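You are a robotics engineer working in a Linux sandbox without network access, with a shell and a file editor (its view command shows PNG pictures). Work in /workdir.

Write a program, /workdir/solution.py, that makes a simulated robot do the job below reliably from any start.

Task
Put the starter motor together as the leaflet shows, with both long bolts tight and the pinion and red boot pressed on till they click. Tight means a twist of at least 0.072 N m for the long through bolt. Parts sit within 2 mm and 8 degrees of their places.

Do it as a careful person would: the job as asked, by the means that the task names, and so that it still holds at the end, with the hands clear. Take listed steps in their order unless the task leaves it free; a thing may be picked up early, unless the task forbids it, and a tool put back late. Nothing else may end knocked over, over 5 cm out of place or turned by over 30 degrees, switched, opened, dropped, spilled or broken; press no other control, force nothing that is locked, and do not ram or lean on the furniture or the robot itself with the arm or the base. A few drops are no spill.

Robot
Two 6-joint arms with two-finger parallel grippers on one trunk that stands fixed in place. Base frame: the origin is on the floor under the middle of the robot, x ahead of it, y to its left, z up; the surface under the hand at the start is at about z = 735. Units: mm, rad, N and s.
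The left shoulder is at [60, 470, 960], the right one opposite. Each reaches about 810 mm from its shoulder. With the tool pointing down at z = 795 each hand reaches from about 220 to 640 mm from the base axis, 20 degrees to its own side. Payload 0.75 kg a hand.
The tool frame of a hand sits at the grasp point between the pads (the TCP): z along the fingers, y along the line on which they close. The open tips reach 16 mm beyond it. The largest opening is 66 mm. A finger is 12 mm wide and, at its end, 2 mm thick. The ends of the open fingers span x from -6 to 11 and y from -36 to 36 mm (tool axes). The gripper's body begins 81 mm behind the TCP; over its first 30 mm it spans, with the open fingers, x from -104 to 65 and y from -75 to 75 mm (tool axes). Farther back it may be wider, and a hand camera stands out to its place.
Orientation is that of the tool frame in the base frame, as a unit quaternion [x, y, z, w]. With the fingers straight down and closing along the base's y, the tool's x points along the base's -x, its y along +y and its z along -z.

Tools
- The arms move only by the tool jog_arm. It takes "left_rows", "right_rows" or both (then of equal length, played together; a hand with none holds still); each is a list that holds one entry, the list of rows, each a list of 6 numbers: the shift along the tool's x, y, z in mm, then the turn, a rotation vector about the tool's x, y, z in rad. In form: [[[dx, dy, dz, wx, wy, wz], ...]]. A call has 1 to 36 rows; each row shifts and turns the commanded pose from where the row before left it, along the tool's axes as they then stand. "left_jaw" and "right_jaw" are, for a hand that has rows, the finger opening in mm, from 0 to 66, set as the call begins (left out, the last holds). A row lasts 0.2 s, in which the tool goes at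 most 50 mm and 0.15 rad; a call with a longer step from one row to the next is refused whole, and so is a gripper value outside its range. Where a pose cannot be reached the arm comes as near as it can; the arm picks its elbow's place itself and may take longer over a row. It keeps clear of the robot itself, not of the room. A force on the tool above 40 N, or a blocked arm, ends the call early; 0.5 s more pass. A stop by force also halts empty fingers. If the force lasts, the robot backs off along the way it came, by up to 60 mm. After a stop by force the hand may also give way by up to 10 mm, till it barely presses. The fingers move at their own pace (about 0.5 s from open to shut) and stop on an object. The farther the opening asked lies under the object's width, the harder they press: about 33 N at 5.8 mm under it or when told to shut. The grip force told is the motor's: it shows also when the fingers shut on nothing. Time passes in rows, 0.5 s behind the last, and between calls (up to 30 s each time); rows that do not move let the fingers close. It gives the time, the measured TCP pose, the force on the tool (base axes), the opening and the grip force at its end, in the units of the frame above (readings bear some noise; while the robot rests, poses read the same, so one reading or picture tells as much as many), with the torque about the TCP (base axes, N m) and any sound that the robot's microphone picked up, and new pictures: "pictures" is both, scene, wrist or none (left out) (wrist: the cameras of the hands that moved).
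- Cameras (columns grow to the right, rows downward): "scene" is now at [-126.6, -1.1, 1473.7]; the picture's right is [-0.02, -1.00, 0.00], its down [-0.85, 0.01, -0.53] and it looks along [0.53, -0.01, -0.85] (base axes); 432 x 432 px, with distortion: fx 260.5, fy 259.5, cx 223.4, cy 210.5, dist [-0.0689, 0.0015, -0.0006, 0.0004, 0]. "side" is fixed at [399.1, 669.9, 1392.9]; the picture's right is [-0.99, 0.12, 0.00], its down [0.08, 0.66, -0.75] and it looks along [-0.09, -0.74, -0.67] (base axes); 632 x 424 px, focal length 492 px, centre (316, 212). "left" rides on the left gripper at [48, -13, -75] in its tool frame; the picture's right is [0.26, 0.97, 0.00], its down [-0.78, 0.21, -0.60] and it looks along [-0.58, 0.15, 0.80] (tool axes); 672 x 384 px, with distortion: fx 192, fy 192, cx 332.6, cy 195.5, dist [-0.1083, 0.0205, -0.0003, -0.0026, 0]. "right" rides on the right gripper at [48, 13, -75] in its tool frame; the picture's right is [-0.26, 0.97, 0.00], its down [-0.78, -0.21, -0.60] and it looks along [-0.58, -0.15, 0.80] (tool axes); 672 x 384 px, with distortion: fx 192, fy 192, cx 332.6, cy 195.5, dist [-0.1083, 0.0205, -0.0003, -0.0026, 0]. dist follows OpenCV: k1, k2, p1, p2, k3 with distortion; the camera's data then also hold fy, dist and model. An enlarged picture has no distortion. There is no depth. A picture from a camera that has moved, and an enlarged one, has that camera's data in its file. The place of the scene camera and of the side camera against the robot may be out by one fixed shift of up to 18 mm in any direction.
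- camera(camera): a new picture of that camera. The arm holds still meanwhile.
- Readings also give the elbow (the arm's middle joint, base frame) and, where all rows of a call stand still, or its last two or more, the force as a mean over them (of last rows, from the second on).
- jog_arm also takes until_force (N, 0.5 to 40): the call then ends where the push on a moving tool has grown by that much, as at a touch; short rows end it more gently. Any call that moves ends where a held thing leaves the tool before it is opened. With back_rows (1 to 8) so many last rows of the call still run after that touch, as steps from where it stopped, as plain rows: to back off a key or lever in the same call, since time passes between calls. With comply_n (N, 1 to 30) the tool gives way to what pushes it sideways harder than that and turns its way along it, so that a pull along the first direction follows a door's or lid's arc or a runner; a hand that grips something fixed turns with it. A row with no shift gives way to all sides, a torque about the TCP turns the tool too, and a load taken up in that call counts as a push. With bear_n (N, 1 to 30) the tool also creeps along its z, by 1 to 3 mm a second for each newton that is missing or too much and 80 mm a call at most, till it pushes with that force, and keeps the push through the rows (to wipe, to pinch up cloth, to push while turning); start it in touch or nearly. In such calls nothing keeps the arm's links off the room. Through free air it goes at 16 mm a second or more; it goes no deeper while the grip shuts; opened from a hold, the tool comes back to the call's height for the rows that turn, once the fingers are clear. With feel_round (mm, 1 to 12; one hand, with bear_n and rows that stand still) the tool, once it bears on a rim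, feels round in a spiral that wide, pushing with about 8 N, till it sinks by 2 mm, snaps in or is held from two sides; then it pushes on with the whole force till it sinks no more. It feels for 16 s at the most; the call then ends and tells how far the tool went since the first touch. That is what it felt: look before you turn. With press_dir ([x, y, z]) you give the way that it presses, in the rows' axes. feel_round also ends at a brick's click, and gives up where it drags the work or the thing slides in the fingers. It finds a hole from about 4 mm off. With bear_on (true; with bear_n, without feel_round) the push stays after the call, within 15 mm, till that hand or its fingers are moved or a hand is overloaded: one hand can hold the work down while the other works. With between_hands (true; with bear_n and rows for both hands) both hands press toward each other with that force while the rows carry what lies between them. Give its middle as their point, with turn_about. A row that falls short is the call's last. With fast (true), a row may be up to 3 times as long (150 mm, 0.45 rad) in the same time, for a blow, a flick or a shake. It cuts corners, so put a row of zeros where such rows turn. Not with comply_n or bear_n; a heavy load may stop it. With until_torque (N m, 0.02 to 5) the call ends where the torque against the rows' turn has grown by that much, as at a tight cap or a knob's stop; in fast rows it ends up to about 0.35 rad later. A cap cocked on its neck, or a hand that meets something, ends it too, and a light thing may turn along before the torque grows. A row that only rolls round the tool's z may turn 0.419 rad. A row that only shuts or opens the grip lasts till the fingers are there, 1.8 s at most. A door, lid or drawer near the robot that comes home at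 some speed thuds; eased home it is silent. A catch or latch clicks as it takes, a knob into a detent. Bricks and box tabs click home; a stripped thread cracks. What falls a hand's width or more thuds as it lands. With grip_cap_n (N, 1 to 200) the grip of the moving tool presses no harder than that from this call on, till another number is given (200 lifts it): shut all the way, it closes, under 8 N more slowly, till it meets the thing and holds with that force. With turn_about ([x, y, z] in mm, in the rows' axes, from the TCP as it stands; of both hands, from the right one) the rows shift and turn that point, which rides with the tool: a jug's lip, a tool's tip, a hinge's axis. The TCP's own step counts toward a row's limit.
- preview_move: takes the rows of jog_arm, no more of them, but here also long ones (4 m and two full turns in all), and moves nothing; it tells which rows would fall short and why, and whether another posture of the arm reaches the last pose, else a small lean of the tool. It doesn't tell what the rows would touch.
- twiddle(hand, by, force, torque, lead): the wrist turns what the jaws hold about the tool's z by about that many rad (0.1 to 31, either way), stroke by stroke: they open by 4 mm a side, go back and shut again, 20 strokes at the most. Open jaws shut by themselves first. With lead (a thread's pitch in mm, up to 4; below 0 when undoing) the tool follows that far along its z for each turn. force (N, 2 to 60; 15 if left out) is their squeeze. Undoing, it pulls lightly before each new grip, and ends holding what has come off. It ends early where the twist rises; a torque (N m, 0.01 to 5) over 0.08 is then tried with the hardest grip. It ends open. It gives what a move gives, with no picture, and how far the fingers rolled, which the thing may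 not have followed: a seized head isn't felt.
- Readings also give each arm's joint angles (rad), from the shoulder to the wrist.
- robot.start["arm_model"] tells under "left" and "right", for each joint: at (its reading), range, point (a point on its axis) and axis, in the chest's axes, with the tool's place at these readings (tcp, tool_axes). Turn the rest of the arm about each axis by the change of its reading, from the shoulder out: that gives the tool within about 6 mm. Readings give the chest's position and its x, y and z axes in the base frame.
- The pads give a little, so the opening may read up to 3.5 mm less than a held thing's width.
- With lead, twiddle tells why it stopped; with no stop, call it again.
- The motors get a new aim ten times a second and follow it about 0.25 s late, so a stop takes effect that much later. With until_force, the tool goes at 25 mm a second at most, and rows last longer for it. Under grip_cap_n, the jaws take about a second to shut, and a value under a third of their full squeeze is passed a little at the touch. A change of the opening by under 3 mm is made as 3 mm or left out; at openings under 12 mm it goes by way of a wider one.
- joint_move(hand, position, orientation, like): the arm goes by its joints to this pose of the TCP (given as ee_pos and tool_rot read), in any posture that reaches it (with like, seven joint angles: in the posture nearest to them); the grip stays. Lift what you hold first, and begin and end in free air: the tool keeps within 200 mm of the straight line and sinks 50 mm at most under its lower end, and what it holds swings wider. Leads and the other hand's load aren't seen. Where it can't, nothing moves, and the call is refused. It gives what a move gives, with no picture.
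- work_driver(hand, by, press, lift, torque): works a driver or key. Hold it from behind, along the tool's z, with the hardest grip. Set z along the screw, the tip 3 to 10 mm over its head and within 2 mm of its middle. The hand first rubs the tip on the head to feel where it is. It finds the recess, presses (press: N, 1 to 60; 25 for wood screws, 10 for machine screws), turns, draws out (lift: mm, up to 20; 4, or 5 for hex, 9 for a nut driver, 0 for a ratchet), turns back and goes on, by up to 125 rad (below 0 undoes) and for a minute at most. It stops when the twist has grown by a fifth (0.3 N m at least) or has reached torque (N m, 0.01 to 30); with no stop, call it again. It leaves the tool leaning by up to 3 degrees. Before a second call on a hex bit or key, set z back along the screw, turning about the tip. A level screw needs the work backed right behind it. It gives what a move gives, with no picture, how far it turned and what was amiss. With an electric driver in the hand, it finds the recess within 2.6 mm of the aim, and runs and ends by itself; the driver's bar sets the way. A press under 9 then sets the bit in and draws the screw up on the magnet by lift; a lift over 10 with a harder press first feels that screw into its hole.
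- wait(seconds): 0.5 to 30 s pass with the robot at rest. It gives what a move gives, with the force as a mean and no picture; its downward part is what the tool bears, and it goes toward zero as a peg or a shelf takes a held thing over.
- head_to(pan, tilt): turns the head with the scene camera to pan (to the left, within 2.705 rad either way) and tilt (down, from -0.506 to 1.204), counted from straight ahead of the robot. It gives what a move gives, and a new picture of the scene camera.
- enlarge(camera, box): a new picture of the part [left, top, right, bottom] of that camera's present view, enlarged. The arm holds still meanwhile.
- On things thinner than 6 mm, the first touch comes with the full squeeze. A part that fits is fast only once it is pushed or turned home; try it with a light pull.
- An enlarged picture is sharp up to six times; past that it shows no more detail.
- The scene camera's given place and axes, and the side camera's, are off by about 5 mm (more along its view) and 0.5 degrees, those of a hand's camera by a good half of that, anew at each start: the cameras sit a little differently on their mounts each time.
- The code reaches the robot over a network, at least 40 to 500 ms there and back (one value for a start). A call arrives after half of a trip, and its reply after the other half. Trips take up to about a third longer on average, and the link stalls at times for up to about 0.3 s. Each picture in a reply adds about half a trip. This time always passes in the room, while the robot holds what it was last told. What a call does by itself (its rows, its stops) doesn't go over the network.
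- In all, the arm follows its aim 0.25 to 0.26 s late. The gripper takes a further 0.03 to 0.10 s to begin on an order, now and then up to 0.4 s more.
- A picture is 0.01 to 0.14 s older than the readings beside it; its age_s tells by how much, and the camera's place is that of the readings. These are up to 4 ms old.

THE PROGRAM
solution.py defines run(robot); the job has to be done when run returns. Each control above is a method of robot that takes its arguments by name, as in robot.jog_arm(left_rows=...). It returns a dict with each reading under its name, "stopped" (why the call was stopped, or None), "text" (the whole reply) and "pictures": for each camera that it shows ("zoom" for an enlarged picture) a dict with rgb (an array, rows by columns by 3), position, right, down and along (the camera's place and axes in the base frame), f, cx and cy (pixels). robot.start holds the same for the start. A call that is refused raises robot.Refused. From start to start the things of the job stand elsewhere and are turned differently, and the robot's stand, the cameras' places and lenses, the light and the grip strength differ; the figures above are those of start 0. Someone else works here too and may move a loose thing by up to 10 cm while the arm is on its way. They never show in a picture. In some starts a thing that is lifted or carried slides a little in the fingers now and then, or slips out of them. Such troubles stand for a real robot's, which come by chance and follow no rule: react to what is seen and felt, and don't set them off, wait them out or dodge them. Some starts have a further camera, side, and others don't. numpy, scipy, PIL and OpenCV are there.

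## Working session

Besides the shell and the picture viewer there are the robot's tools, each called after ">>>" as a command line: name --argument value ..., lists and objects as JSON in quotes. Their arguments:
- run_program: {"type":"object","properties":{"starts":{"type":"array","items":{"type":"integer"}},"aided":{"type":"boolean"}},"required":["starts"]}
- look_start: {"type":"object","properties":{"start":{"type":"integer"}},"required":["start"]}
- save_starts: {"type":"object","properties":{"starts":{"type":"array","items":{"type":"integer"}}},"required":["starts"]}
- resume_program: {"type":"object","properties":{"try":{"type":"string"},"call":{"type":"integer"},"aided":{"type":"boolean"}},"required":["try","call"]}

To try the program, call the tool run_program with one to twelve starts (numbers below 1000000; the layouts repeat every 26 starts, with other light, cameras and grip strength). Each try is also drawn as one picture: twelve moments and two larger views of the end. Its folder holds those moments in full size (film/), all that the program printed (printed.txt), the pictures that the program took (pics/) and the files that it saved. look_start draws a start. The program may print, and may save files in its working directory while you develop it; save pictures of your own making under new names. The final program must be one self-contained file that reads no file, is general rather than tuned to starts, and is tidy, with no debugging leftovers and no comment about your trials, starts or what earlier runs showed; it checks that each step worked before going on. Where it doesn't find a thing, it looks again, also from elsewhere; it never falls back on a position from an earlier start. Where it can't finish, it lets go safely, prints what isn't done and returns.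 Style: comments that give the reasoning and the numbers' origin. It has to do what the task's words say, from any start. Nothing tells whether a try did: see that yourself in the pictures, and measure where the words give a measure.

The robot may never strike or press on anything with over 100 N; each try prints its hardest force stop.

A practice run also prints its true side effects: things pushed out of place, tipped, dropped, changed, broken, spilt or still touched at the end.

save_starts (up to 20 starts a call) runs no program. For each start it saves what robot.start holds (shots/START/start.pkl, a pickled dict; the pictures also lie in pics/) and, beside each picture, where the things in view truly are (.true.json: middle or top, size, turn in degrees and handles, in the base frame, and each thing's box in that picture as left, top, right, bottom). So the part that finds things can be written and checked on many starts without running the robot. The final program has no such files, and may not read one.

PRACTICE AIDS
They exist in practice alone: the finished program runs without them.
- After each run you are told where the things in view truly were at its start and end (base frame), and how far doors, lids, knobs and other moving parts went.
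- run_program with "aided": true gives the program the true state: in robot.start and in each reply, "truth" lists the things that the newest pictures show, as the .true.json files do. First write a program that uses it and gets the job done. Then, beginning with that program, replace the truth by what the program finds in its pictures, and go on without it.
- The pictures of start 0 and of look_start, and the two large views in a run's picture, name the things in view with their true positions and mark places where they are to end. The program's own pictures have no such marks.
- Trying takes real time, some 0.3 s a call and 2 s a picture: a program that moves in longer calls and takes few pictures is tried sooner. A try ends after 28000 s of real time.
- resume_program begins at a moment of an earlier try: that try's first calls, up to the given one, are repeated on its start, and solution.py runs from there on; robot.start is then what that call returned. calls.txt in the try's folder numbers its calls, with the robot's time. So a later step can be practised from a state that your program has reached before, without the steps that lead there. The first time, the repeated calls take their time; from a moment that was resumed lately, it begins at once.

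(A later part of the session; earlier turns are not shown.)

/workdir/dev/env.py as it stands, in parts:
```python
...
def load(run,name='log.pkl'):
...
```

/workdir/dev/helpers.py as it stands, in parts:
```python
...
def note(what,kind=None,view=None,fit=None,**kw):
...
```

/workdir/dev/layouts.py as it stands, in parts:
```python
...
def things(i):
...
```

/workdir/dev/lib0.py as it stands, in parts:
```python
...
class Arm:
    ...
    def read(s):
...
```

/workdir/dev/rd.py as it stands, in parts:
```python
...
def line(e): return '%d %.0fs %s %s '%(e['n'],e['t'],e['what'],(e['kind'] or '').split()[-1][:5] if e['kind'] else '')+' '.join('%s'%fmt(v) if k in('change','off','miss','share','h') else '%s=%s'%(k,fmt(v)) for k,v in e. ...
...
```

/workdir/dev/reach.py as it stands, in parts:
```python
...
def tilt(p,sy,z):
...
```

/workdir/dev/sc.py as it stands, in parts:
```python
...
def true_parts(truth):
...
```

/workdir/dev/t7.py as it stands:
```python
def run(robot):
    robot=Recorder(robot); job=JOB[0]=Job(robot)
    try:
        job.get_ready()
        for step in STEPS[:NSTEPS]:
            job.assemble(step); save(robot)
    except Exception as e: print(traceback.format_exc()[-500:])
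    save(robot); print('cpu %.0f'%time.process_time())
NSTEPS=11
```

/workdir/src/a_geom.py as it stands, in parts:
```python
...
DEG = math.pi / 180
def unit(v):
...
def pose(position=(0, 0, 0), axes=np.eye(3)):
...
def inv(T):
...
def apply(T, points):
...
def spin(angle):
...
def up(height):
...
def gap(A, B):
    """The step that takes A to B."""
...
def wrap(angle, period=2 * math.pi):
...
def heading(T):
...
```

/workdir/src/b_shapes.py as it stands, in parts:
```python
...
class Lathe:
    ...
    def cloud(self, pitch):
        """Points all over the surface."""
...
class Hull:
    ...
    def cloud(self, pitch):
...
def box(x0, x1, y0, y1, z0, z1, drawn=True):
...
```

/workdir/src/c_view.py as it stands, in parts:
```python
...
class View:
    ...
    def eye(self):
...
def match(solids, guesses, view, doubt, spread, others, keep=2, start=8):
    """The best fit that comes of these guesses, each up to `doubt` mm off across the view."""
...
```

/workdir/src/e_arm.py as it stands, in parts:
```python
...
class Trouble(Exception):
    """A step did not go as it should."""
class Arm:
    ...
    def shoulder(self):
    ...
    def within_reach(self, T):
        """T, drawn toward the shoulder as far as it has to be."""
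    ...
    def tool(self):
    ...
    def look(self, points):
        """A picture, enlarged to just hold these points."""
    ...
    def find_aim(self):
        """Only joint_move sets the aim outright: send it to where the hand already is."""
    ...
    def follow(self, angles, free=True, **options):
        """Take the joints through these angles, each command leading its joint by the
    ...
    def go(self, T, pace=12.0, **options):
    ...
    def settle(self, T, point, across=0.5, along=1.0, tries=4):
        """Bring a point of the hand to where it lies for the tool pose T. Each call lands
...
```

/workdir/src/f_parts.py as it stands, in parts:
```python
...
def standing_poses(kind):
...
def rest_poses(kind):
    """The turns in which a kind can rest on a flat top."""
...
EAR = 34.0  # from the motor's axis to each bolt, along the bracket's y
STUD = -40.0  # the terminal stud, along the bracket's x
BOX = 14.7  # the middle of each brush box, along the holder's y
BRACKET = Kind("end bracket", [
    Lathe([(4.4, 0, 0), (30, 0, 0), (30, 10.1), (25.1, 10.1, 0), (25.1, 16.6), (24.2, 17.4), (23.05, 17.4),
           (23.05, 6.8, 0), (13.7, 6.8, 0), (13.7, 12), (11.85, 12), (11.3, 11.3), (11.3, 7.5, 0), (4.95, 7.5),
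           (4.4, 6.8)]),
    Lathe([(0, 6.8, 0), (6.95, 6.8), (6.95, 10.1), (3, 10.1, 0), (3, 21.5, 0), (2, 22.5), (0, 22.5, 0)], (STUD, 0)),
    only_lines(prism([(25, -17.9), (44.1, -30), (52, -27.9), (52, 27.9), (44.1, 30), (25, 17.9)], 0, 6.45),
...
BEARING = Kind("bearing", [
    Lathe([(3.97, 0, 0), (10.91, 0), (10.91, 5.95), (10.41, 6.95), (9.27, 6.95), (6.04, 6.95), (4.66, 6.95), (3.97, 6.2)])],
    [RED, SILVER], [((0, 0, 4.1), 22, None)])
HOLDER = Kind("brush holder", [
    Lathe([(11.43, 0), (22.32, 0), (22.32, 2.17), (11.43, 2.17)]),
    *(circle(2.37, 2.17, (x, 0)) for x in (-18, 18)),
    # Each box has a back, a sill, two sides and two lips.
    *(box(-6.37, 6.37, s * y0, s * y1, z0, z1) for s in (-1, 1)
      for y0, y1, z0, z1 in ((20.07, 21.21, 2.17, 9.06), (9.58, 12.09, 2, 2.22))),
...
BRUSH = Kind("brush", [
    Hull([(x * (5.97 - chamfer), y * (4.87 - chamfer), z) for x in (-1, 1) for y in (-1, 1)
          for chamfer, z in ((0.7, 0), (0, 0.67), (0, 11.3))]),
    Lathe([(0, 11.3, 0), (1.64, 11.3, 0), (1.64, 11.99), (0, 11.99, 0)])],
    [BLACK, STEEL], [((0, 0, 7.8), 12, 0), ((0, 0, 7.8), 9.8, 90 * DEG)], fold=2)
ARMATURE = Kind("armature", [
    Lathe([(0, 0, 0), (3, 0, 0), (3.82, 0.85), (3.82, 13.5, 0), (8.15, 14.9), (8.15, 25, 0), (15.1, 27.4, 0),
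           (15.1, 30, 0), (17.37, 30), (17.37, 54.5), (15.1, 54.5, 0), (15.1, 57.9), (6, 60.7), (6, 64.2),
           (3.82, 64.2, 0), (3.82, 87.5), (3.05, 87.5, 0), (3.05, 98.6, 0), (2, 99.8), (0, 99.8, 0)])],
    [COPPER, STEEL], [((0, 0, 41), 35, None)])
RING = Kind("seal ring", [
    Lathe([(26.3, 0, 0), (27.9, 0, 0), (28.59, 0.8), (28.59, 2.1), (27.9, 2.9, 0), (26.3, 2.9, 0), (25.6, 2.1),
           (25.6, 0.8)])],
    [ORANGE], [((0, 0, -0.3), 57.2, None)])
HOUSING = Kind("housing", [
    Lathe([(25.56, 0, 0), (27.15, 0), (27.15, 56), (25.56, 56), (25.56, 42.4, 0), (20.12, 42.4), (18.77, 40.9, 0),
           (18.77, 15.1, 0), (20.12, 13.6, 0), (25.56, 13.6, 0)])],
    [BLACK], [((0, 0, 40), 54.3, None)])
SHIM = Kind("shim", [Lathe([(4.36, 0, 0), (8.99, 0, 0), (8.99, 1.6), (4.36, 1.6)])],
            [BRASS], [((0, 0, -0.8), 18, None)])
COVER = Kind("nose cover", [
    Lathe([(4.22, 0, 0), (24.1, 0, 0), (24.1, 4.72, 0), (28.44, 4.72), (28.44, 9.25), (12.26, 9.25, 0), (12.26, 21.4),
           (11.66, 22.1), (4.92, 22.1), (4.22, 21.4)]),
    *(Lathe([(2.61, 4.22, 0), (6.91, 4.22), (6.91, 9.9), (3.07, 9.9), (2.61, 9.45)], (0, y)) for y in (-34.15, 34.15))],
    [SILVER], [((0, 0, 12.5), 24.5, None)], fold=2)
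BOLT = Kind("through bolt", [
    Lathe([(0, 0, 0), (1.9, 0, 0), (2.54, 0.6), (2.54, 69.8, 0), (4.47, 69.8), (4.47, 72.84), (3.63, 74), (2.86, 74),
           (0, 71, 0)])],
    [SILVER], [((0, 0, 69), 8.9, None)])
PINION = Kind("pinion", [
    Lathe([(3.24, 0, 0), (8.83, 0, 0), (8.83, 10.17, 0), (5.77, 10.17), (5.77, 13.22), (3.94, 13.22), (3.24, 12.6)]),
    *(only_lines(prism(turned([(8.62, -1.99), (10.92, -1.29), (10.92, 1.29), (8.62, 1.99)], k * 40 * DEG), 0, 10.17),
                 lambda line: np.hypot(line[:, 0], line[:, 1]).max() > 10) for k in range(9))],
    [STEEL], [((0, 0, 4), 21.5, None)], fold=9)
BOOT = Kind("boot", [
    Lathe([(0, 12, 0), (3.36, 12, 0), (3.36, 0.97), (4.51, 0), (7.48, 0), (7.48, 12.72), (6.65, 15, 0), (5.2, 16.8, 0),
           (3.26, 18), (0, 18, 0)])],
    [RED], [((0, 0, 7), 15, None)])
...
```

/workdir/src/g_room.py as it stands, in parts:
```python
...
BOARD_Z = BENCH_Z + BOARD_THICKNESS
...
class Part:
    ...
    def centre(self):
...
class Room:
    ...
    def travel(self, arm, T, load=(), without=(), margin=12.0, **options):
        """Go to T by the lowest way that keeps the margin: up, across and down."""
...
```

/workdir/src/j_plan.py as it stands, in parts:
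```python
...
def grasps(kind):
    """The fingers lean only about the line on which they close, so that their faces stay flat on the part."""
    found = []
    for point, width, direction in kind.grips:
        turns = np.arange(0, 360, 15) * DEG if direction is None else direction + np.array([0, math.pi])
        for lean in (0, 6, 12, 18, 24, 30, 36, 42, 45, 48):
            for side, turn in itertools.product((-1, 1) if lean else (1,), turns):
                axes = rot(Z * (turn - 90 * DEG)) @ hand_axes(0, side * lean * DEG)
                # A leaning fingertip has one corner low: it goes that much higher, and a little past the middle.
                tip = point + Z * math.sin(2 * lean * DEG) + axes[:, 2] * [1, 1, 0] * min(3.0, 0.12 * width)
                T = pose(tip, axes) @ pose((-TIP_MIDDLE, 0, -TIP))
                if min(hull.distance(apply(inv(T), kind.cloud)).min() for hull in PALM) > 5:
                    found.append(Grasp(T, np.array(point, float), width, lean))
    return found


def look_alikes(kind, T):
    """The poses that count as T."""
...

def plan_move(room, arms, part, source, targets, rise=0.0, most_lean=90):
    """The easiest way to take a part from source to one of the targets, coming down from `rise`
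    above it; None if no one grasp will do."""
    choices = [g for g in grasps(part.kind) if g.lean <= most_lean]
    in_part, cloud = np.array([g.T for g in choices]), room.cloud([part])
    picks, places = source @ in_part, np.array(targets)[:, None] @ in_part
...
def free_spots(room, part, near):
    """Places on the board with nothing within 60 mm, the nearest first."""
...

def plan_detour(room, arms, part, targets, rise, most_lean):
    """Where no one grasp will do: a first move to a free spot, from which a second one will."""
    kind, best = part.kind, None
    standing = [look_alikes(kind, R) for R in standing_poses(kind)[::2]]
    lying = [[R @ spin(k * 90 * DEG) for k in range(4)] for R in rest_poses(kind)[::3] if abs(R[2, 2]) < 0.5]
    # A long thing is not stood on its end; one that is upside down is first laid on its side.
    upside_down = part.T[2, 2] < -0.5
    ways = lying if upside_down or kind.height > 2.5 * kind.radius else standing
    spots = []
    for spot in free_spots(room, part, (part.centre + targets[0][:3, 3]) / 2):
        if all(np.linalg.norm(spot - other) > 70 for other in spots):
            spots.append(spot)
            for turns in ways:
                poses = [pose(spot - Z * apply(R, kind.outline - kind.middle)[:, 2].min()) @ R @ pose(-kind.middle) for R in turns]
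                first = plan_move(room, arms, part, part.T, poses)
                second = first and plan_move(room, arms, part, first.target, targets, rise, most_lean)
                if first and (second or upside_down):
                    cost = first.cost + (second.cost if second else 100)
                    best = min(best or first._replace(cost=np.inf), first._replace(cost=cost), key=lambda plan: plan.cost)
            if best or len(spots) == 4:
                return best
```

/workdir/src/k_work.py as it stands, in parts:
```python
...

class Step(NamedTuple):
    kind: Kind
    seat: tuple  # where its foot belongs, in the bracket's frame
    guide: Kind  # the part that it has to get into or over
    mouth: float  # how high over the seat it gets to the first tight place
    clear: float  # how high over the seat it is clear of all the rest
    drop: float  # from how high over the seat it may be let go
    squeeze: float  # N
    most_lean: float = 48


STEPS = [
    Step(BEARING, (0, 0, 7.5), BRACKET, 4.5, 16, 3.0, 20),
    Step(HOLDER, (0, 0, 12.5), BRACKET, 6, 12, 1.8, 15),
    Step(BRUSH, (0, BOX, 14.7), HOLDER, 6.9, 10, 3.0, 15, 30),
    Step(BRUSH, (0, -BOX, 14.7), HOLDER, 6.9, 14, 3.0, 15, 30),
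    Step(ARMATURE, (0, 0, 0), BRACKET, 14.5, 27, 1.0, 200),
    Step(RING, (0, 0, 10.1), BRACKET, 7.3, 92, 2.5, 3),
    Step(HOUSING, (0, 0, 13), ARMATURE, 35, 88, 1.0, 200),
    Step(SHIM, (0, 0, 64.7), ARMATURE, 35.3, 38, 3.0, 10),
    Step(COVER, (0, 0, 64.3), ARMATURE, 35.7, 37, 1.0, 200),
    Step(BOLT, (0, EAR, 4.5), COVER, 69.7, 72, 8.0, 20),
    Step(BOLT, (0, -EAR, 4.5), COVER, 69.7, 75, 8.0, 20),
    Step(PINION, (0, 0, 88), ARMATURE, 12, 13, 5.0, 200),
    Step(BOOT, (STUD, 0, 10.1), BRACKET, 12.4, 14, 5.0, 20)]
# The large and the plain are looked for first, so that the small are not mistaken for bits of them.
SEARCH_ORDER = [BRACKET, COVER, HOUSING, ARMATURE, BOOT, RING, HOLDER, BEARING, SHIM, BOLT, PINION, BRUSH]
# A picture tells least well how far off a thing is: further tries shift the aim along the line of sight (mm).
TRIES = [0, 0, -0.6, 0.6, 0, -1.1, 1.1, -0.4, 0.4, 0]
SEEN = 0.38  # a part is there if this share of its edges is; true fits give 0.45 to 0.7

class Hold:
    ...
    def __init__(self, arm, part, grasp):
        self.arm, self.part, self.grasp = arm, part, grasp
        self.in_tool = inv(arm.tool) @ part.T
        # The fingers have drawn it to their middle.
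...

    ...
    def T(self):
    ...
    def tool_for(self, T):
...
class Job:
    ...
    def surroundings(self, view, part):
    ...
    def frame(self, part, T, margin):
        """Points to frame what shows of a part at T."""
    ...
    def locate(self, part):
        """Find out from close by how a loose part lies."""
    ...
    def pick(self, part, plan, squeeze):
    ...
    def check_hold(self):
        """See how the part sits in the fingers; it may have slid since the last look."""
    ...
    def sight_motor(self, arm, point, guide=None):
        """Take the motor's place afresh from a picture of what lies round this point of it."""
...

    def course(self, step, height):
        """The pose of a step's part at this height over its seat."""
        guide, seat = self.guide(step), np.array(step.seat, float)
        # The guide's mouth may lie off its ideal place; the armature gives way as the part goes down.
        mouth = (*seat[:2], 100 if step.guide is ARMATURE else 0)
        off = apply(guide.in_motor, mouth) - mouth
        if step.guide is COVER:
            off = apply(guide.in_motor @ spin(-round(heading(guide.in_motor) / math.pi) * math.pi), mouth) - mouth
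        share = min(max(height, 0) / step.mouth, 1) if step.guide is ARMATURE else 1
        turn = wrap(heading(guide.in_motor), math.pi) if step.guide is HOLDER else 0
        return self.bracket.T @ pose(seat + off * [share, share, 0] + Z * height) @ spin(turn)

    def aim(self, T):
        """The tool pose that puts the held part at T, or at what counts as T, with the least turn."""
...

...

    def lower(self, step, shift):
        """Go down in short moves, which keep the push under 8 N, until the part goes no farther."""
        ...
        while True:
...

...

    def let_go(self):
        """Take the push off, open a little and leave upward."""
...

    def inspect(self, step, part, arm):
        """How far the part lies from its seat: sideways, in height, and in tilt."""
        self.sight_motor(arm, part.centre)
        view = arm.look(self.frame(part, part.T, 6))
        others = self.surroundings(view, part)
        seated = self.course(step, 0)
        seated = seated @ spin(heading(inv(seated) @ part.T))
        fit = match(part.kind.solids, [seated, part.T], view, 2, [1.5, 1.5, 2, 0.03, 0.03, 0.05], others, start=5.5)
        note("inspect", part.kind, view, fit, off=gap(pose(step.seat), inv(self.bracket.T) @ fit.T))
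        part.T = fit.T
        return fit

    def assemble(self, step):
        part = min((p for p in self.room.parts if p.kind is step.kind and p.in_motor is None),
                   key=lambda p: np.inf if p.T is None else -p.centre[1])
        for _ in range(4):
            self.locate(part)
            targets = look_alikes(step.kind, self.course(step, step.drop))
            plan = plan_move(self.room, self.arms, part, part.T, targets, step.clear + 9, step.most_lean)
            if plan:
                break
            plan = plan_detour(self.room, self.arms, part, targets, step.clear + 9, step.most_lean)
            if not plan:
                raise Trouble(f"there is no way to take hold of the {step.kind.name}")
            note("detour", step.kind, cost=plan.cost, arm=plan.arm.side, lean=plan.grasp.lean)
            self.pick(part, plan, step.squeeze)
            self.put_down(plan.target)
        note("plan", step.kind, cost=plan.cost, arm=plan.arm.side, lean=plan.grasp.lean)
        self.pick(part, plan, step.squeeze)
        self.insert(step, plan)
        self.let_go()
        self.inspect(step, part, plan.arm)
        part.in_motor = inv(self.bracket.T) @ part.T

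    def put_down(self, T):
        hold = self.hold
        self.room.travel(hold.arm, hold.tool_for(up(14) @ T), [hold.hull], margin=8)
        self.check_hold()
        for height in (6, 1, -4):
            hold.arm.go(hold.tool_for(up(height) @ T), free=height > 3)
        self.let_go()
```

View /tmp/a.png

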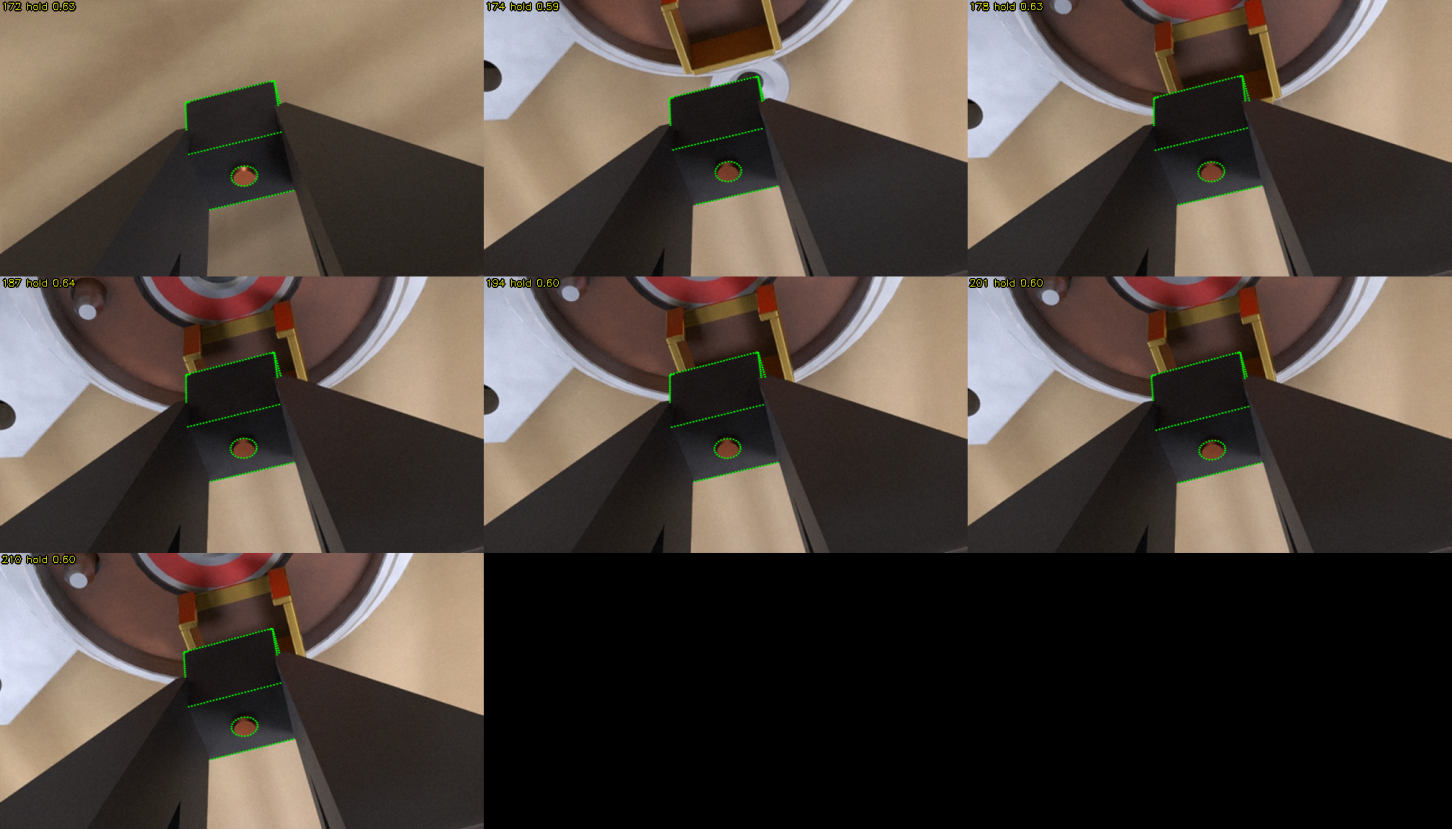

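```bash
cd /workdir && cp -r src bak/src_1 && python3 - <<'E'
s=open('src/k_work.py').read()
a=s.index("class Step("); b=s.index("# The large and the plain")
s=s[:a]+'''class Step(NamedTuple):
    kind: Kind
    seat: tuple  # where its foot belongs, in the bracket's frame
    guide: Kind  # the part that it has to get into or over
    mouth: float  # how high over the seat it gets to the first tight place
    clear: float  # how high over the seat it is clear of all the rest
    inside: float  # below this height it is past the last tight place, and may be let go
    squeeze: float = 200  # N; 200 is all that the gripper has
    most_lean: float = 48


STEPS = [
    Step(BEARING, (0, 0, 8.1), BRACKET, 4.3, 16, 3.0),
    Step(HOLDER, (0, 0, 12.8), BRACKET, 6.2, 12, 4.2),
    Step(BRUSH, (0, BOX, 15.2), HOLDER, 7, 10, 4.8, most_lean=54),
    Step(BRUSH, (0, -BOX, 15.2), HOLDER, 7, 14, 4.8, most_lean=54),
    Step(ARMATURE, (0, 0, 2.5), BRACKET, 12.6, 26, 3.0),
    Step(RING, (0, 0, 10.1), BRACKET, 7.3, 94, 4.8, 3),
    Step(HOUSING, (0, 0, 13), ARMATURE, 35, 91, 2.5),
    Step(SHIM, (0, 0, 66.7), ARMATURE, 35.6, 38, 6.0, 10),
    Step(COVER, (0, 0, 64.3), ARMATURE, 38, 40, 2.5),
    Step(BOLT, (0, EAR, 4.5), COVER, 69.7, 72, 8.0),
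    Step(BOLT, (0, -EAR, 4.5), COVER, 69.7, 75, 8.0),
    Step(PINION, (0, 0, 90), ARMATURE, 12.3, 14, 9.0),
    Step(BOOT, (STUD, 0, 10.1), BRACKET, 12.4, 14, 9.0, most_lean=57)]
'''+s[b:]
a=s.index("# A picture tells least"); b=s.index("SEEN = 0.38")
s=s[:a]+'''# A soft arm that presses down also slides away from its shoulder. So a part comes down a little short
# of its hole and slides in. For each try: by how much short, and how far to the side (mm).
TRIES = [(1.1, 0), (1.1, 0), (0.3, 0), (1.9, 0), (1.1, 0.6), (1.1, -0.6), (0, 0), (1.1, 0), (2.5, 0), (0.7, 0)]
'''+s[b:]
a=s.index("    def course("); b=s.index("    def aim(")
s=s[:a]+'''    def course(self, step, height):
        """The pose of a step's part at this height over its seat."""
        guide, seat = self.guide(step), np.array(step.seat, float)
        # The guide's mouth may lie off its ideal place; the armature gives way as the part goes down.
        mouth = (*seat[:2], ARMATURE.height if step.guide is ARMATURE else 0)
        off = apply(guide.in_motor, mouth) - mouth
        share = min(max(height, 0) / step.mouth, 1) if step.guide is ARMATURE else 1
        turn = heading(guide.in_motor) if step.guide is HOLDER else 0
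        return self.bracket.T @ pose(seat + off * [share, share, 0] + Z * height) @ spin(turn)

'''+s[b:]
a=s.index("    def lower(self"); b=s.index("    def let_go(")
s=s[:a]+'''    def lower(self, step, first):
        """Go down by way of the pose `first`, in short moves that keep the push under 8 N,
        until the part goes no farther. Returns the height reached."""
        arm = self.hold.arm
        way = arm.line(self.aim(first))
        while True:
            height = self.height(step)
            arm.follow(way + arm.line(self.aim(self.course(step, max(height - 6.5, -3.5))), *way[-1:]), free=False)
            way = []
            note("lower", step.kind, h=self.height(step), off=gap(self.course(step, self.height(step)), self.hold.T)[:2], F=arm.force)
            if self.height(step) > height - 0.8 or self.height(step) < 0.8:
                return self.height(step)

    def insert(self, step, plan):
        hold, arm = self.hold, self.hold.arm
        turn = spin(heading(inv(self.course(step, 0)) @ plan.target))
        self.room.travel(arm, hold.tool_for(self.course(step, step.clear + 9) @ turn), [hold.hull], margin=8)
        self.check_hold()
        self.sight_motor(arm, self.course(step, step.mouth)[:3, 3], self.guide(step))
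        arm.go(self.aim(self.course(step, step.clear + 3)))
        outward, level = unit((hold.T[:3, 3] - arm.shoulder) * [1, 1, 0]), step.mouth
        for short, aside in TRIES:
            shift = pose(aside * np.cross(Z, outward) - short * outward)
            arm.go(self.aim(shift @ self.course(step, level + 4.5)))
            self.check_hold()
            self.sight_motor(arm, self.course(step, level)[:3, 3], self.guide(step))
            arm.settle(self.aim(shift @ self.course(step, level + 3)), hold.in_tool[:3, 3], across=0.6, along=1.5)
            note("settled", step.kind, off=gap(shift @ self.course(step, level + 3), hold.T)[:3])
            level = self.lower(step, shift @ self.course(step, level))
            if level < step.inside:
                return
        raise Trouble(f"the {step.kind.name} does not go in")

'''+s[b:]
a=s.index("    def inspect(")
s=s[:a]+'''    def inspect(self, step, part, arm):
        """How far the part lies from its seat: sideways, in height, and in tilt."""
        self.sight_motor(arm, part.centre)
        view = arm.look(self.frame(part, part.T, 6))
        others = self.surroundings(view, part)
        seated = self.course(step, 0)
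        if part.kind is PINION:
            seated = seated @ spin(heading(inv(seated) @ part.T))
        left = part.T @ spin(wrap(heading(inv(part.T) @ seated) + math.pi / 2, math.pi * 2) // math.pi * math.pi)
        fit = match(part.kind.solids, [seated, left], view, 2, [1.5, 1.5, 2, 0.03, 0.03, 0.05], others, start=5.5)
        note("inspect", part.kind, view, fit, off=gap(pose(step.seat), inv(self.bracket.T) @ fit.T))
        part.T = fit.T
        return fit

    def fetch(self, step, part):
        """Take the part in a grasp that will do for its seat; if need be, it is first laid down another way."""
        for _ in range(5):
            self.locate(part)
            targets = look_alikes(step.kind, self.course(step, min(step.inside - 0.7, 4)))
            wish = targets, step.clear + 9, step.most_lean
            plan = plan_move(self.room, self.arms, part, part.T, *wish)
            detour = (not plan or plan.cost > AWKWARD) and plan_detour(self.room, self.arms, part, *wish)
            if plan and not (detour and detour.cost + AWKWARD / 2 < plan.cost):
                note("plan", step.kind, cost=plan.cost, arm=plan.arm.side, lean=plan.grasp.lean)
                self.pick(part, plan, step.squeeze)
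                return plan
            if not detour:
                break
            note("detour", step.kind, cost=detour.cost, arm=detour.arm.side, lean=detour.grasp.lean)
            self.pick(part, detour, step.squeeze)
            self.put_down(detour.target)
        raise Trouble(f"there is no way to take hold of the {step.kind.name}")

    def assemble(self, step):
        part = min((p for p in self.room.parts if p.kind is step.kind and p.in_motor is None),
                   key=lambda p: np.inf if p.T is None else -p.centre[1])
        plan = self.fetch(step, part)
        self.insert(step, plan)
        self.let_go()
        self.inspect(step, part, plan.arm)
        part.in_motor = inv(self.bracket.T) @ part.T

    def put_down(self, T):
        hold = self.hold
        self.room.travel(hold.arm, hold.tool_for(up(14) @ T), [hold.hull], margin=8)
        self.check_hold()
        for height in (6, 1, -4):
            hold.arm.go(hold.tool_for(up(height) @ T), free=height > 3)
        self.let_go()

    def recover(self):
        """After a mishap: put back what is still held, and take the hands up out of the parts."""
        for arm in self.arms:
            if arm.tool[2, 3] < BOARD_Z + 130:
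                arm.find_aim()
                arm.go(arm.within_reach(up(40) @ arm.tool))
        if self.hold:
            try:
                self.check_hold()
                self.put_down(self.hold.source)
            except Trouble:
                self.hold = None

    def carry_out(self, step):
        for attempt in range(5):
            try:
                return self.assemble(step)
            except Trouble as trouble:
                print(f"Trying again: {trouble}.")
                note("trouble", step.kind, why=str(trouble))
                self.recover()
        raise Trouble(f"the {step.kind.name} could not be fitted")
'''
s=s.replace("        self.arm, self.part, self.grasp = arm, part, grasp\n","        self.arm, self.part, self.grasp, self.source = arm, part, grasp, part.T\n")
s=s.replace("SEEN = 0.38 ","AWKWARD = 24  # a plan that costs more than this is weighed against a detour\nSEEN = 0.38 ")
open('src/k_work.py','w').write(s)

s=open('src/j_plan.py').read()
s=s.replace("(0, 6, 12, 18, 24, 30, 36, 42, 45, 48):","(0, 6, 12, 18, 24, 30, 36, 42, 45, 48, 51, 54, 57, 66, 78, 90, 102, 114, 129, 135):")
s=s.replace("tip = point + Z * math.sin(2 * lean * DEG)","tip = point + Z * math.sin(2 * min(lean, 90) * DEG)")
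s=s.replace("rise=0.0, most_lean=90","rise=0.0, most_lean=180")
a=s.index("def plan_detour")
s=s[:a]+'''def plan_detour(room, arms, part, targets, rise, most_lean):
    """Where no one grasp will do: a first move to a free spot, from which a second one will."""
    kind, best = part.kind, None
    upside_down = part.T[2, 2] < -0.5
    ways = [[R @ spin(k * 90 * DEG) for k in range(4)] for R in rest_poses(kind)[::3] if abs(R[2, 2]) < 0.5]
    # A long thing is not stood on its end; one that is upside down is first laid on its side.
    if not upside_down and kind.height < 2.2 * kind.radius:
        ways += [look_alikes(kind, R) for R in standing_poses(kind)[::2]]
    spots = []
    for spot in free_spots(room, part, (part.centre + targets[0][:3, 3]) / 2):
        if all(np.linalg.norm(spot - other) > 70 for other in spots):
            spots.append(spot)
            for turns in ways:
                poses = [pose(spot - Z * apply(R, kind.outline - kind.middle)[:, 2].min()) @ R @ pose(-kind.middle) for R in turns]
                first = plan_move(room, arms, part, part.T, poses)
                second = first and plan_move(room, arms, part, first.target, targets, rise, most_lean)
                if first and (second or upside_down):
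                    cost = first.cost + (second.cost if second else 100)
                    best = min(best or first._replace(cost=np.inf), first._replace(cost=cost), key=lambda plan: plan.cost)
            if (best and len(spots) > 1) or len(spots) == 5:
                break
    return best
'''
open('src/j_plan.py','w').write(s)
E
cat > dev/pl.py <<'E'
exec(open('/workdir/dev/sc.py').read())
from layouts import things
class Rb: pass
for s in map(int,sys.argv[1:]):
    r=Rb(); r.start=pickle.load(open(f'shots/{s}/start.pkl','rb')); job=Job(r); room=job.room
    P=true_parts(things(s)); room.parts=P; job.bracket=[p for p in P if p.kind is BRACKET][0]; job.bracket.in_motor=np.eye(4); room.board=job.bracket.T@pose([-27,0,0])
    room.clutter=apply(room.board,box(-122,-88,-165,-48,0,33).cloud(5))
    out=[]; t0=time.time()
    for st in STEPS:
        c=[p for p in P if p.kind is st.kind and p.in_motor is None]
        if not c: continue
        p=max(c,key=lambda p:p.centre[1]); tg=look_alikes(st.kind,job.course(st,min(st.inside-.7,4)))
        pl=plan_move(room,job.arms,p,p.T,tg,st.clear+9,st.most_lean); tag=''
        f=lambda pl:'NONE' if not pl else '%s%d/%.0f'%(pl.arm.side[0],pl.grasp.lean,pl.cost)
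        if not pl or pl.cost>AWKWARD: tag='*'+f(plan_detour(room,job.arms,p,tg,st.clear+9,st.most_lean))
        if tag or pl.cost>12: out.append(st.kind.name.split()[-1][:3]+':'+f(pl)+tag)
        p.in_motor=pose(st.seat); p.T=job.bracket.T@p.in_motor
    print(s,*out,'%.0fs'%(time.time()-t0),flush=True)
E
sed -i 's/job.assemble(step)/job.carry_out(step)/' dev/t7.py; (timeout 550 python3 dev/pl.py 0 2 4 6 8 10 12 14 16 18 20 22 24 > /tmp/p0 2>&1 & timeout 550 python3 dev/pl.py 1 3 5 7 9 11 13 15 17 19 21 23 25 > /tmp/p1 2>&1; wait); cat /tmp/p0 /tmp/p1 | sort -n
```

```text
0 boo:NONE*l90/13 11s
1 boo:NONE*r78/15 18s
2 boo:NONE*r90/21 8s
3 boo:NONE*NONE 25s
4 boo:r42/22 1s
5 bru:l30/28*l18/1 hou:l45/15 boo:NONE*r102/14 13s
6 boo:NONE*r78/13 7s
7 boo:NONE*NONE 11s
8 bru:NONE*l102/15 bru:r42/14 arm:l48/12 boo:NONE*NONE 7s
9 bru:NONE*NONE pin:l0/24 boo:NONE*r102/15 16s
10 boo:NONE*NONE 25s
11 boo:NONE*NONE 21s
12 boo:NONE*r102/22 9s
13 bru:NONE*l18/17 rin:r42/17 hou:r42/14 boo:NONE*r78/14 9s
14 boo:r42/17 1s
15 boo:NONE*NONE 23s
16 bru:l24/16 boo:NONE*NONE 20s
17 pin:r6/25*r6/23 boo:NONE*r90/12 21s
18 bol:r45/15 boo:NONE*NONE 7s
19 boo:NONE*NONE 27s
20 arm:NONE*l102/26 boo:NONE*r102/18 15s
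21 arm:l42/15 hou:l42/13 boo:r57/20 3s
22 boo:NONE*NONE 23s
23 boo:NONE*l66/35 11s
24 bru:NONE*NONE boo:NONE*NONE 39s
25 boo:NONE*r66/19 7s
```

```bash
cd /workdir && ls && wc -l src/*.py
```

```text
bak
dev
pics
runs
shots
solution.py
src
start0
   83 src/a_geom.py
  183 src/b_shapes.py
  207 src/c_view.py
   39 src/d_hand.py
  269 src/e_arm.py
  145 src/f_parts.py
  133 src/g_room.py
   80 src/h_calibrate.py
  181 src/i_find.py
  132 src/j_plan.py
  407 src/k_work.py
 1859 total
```

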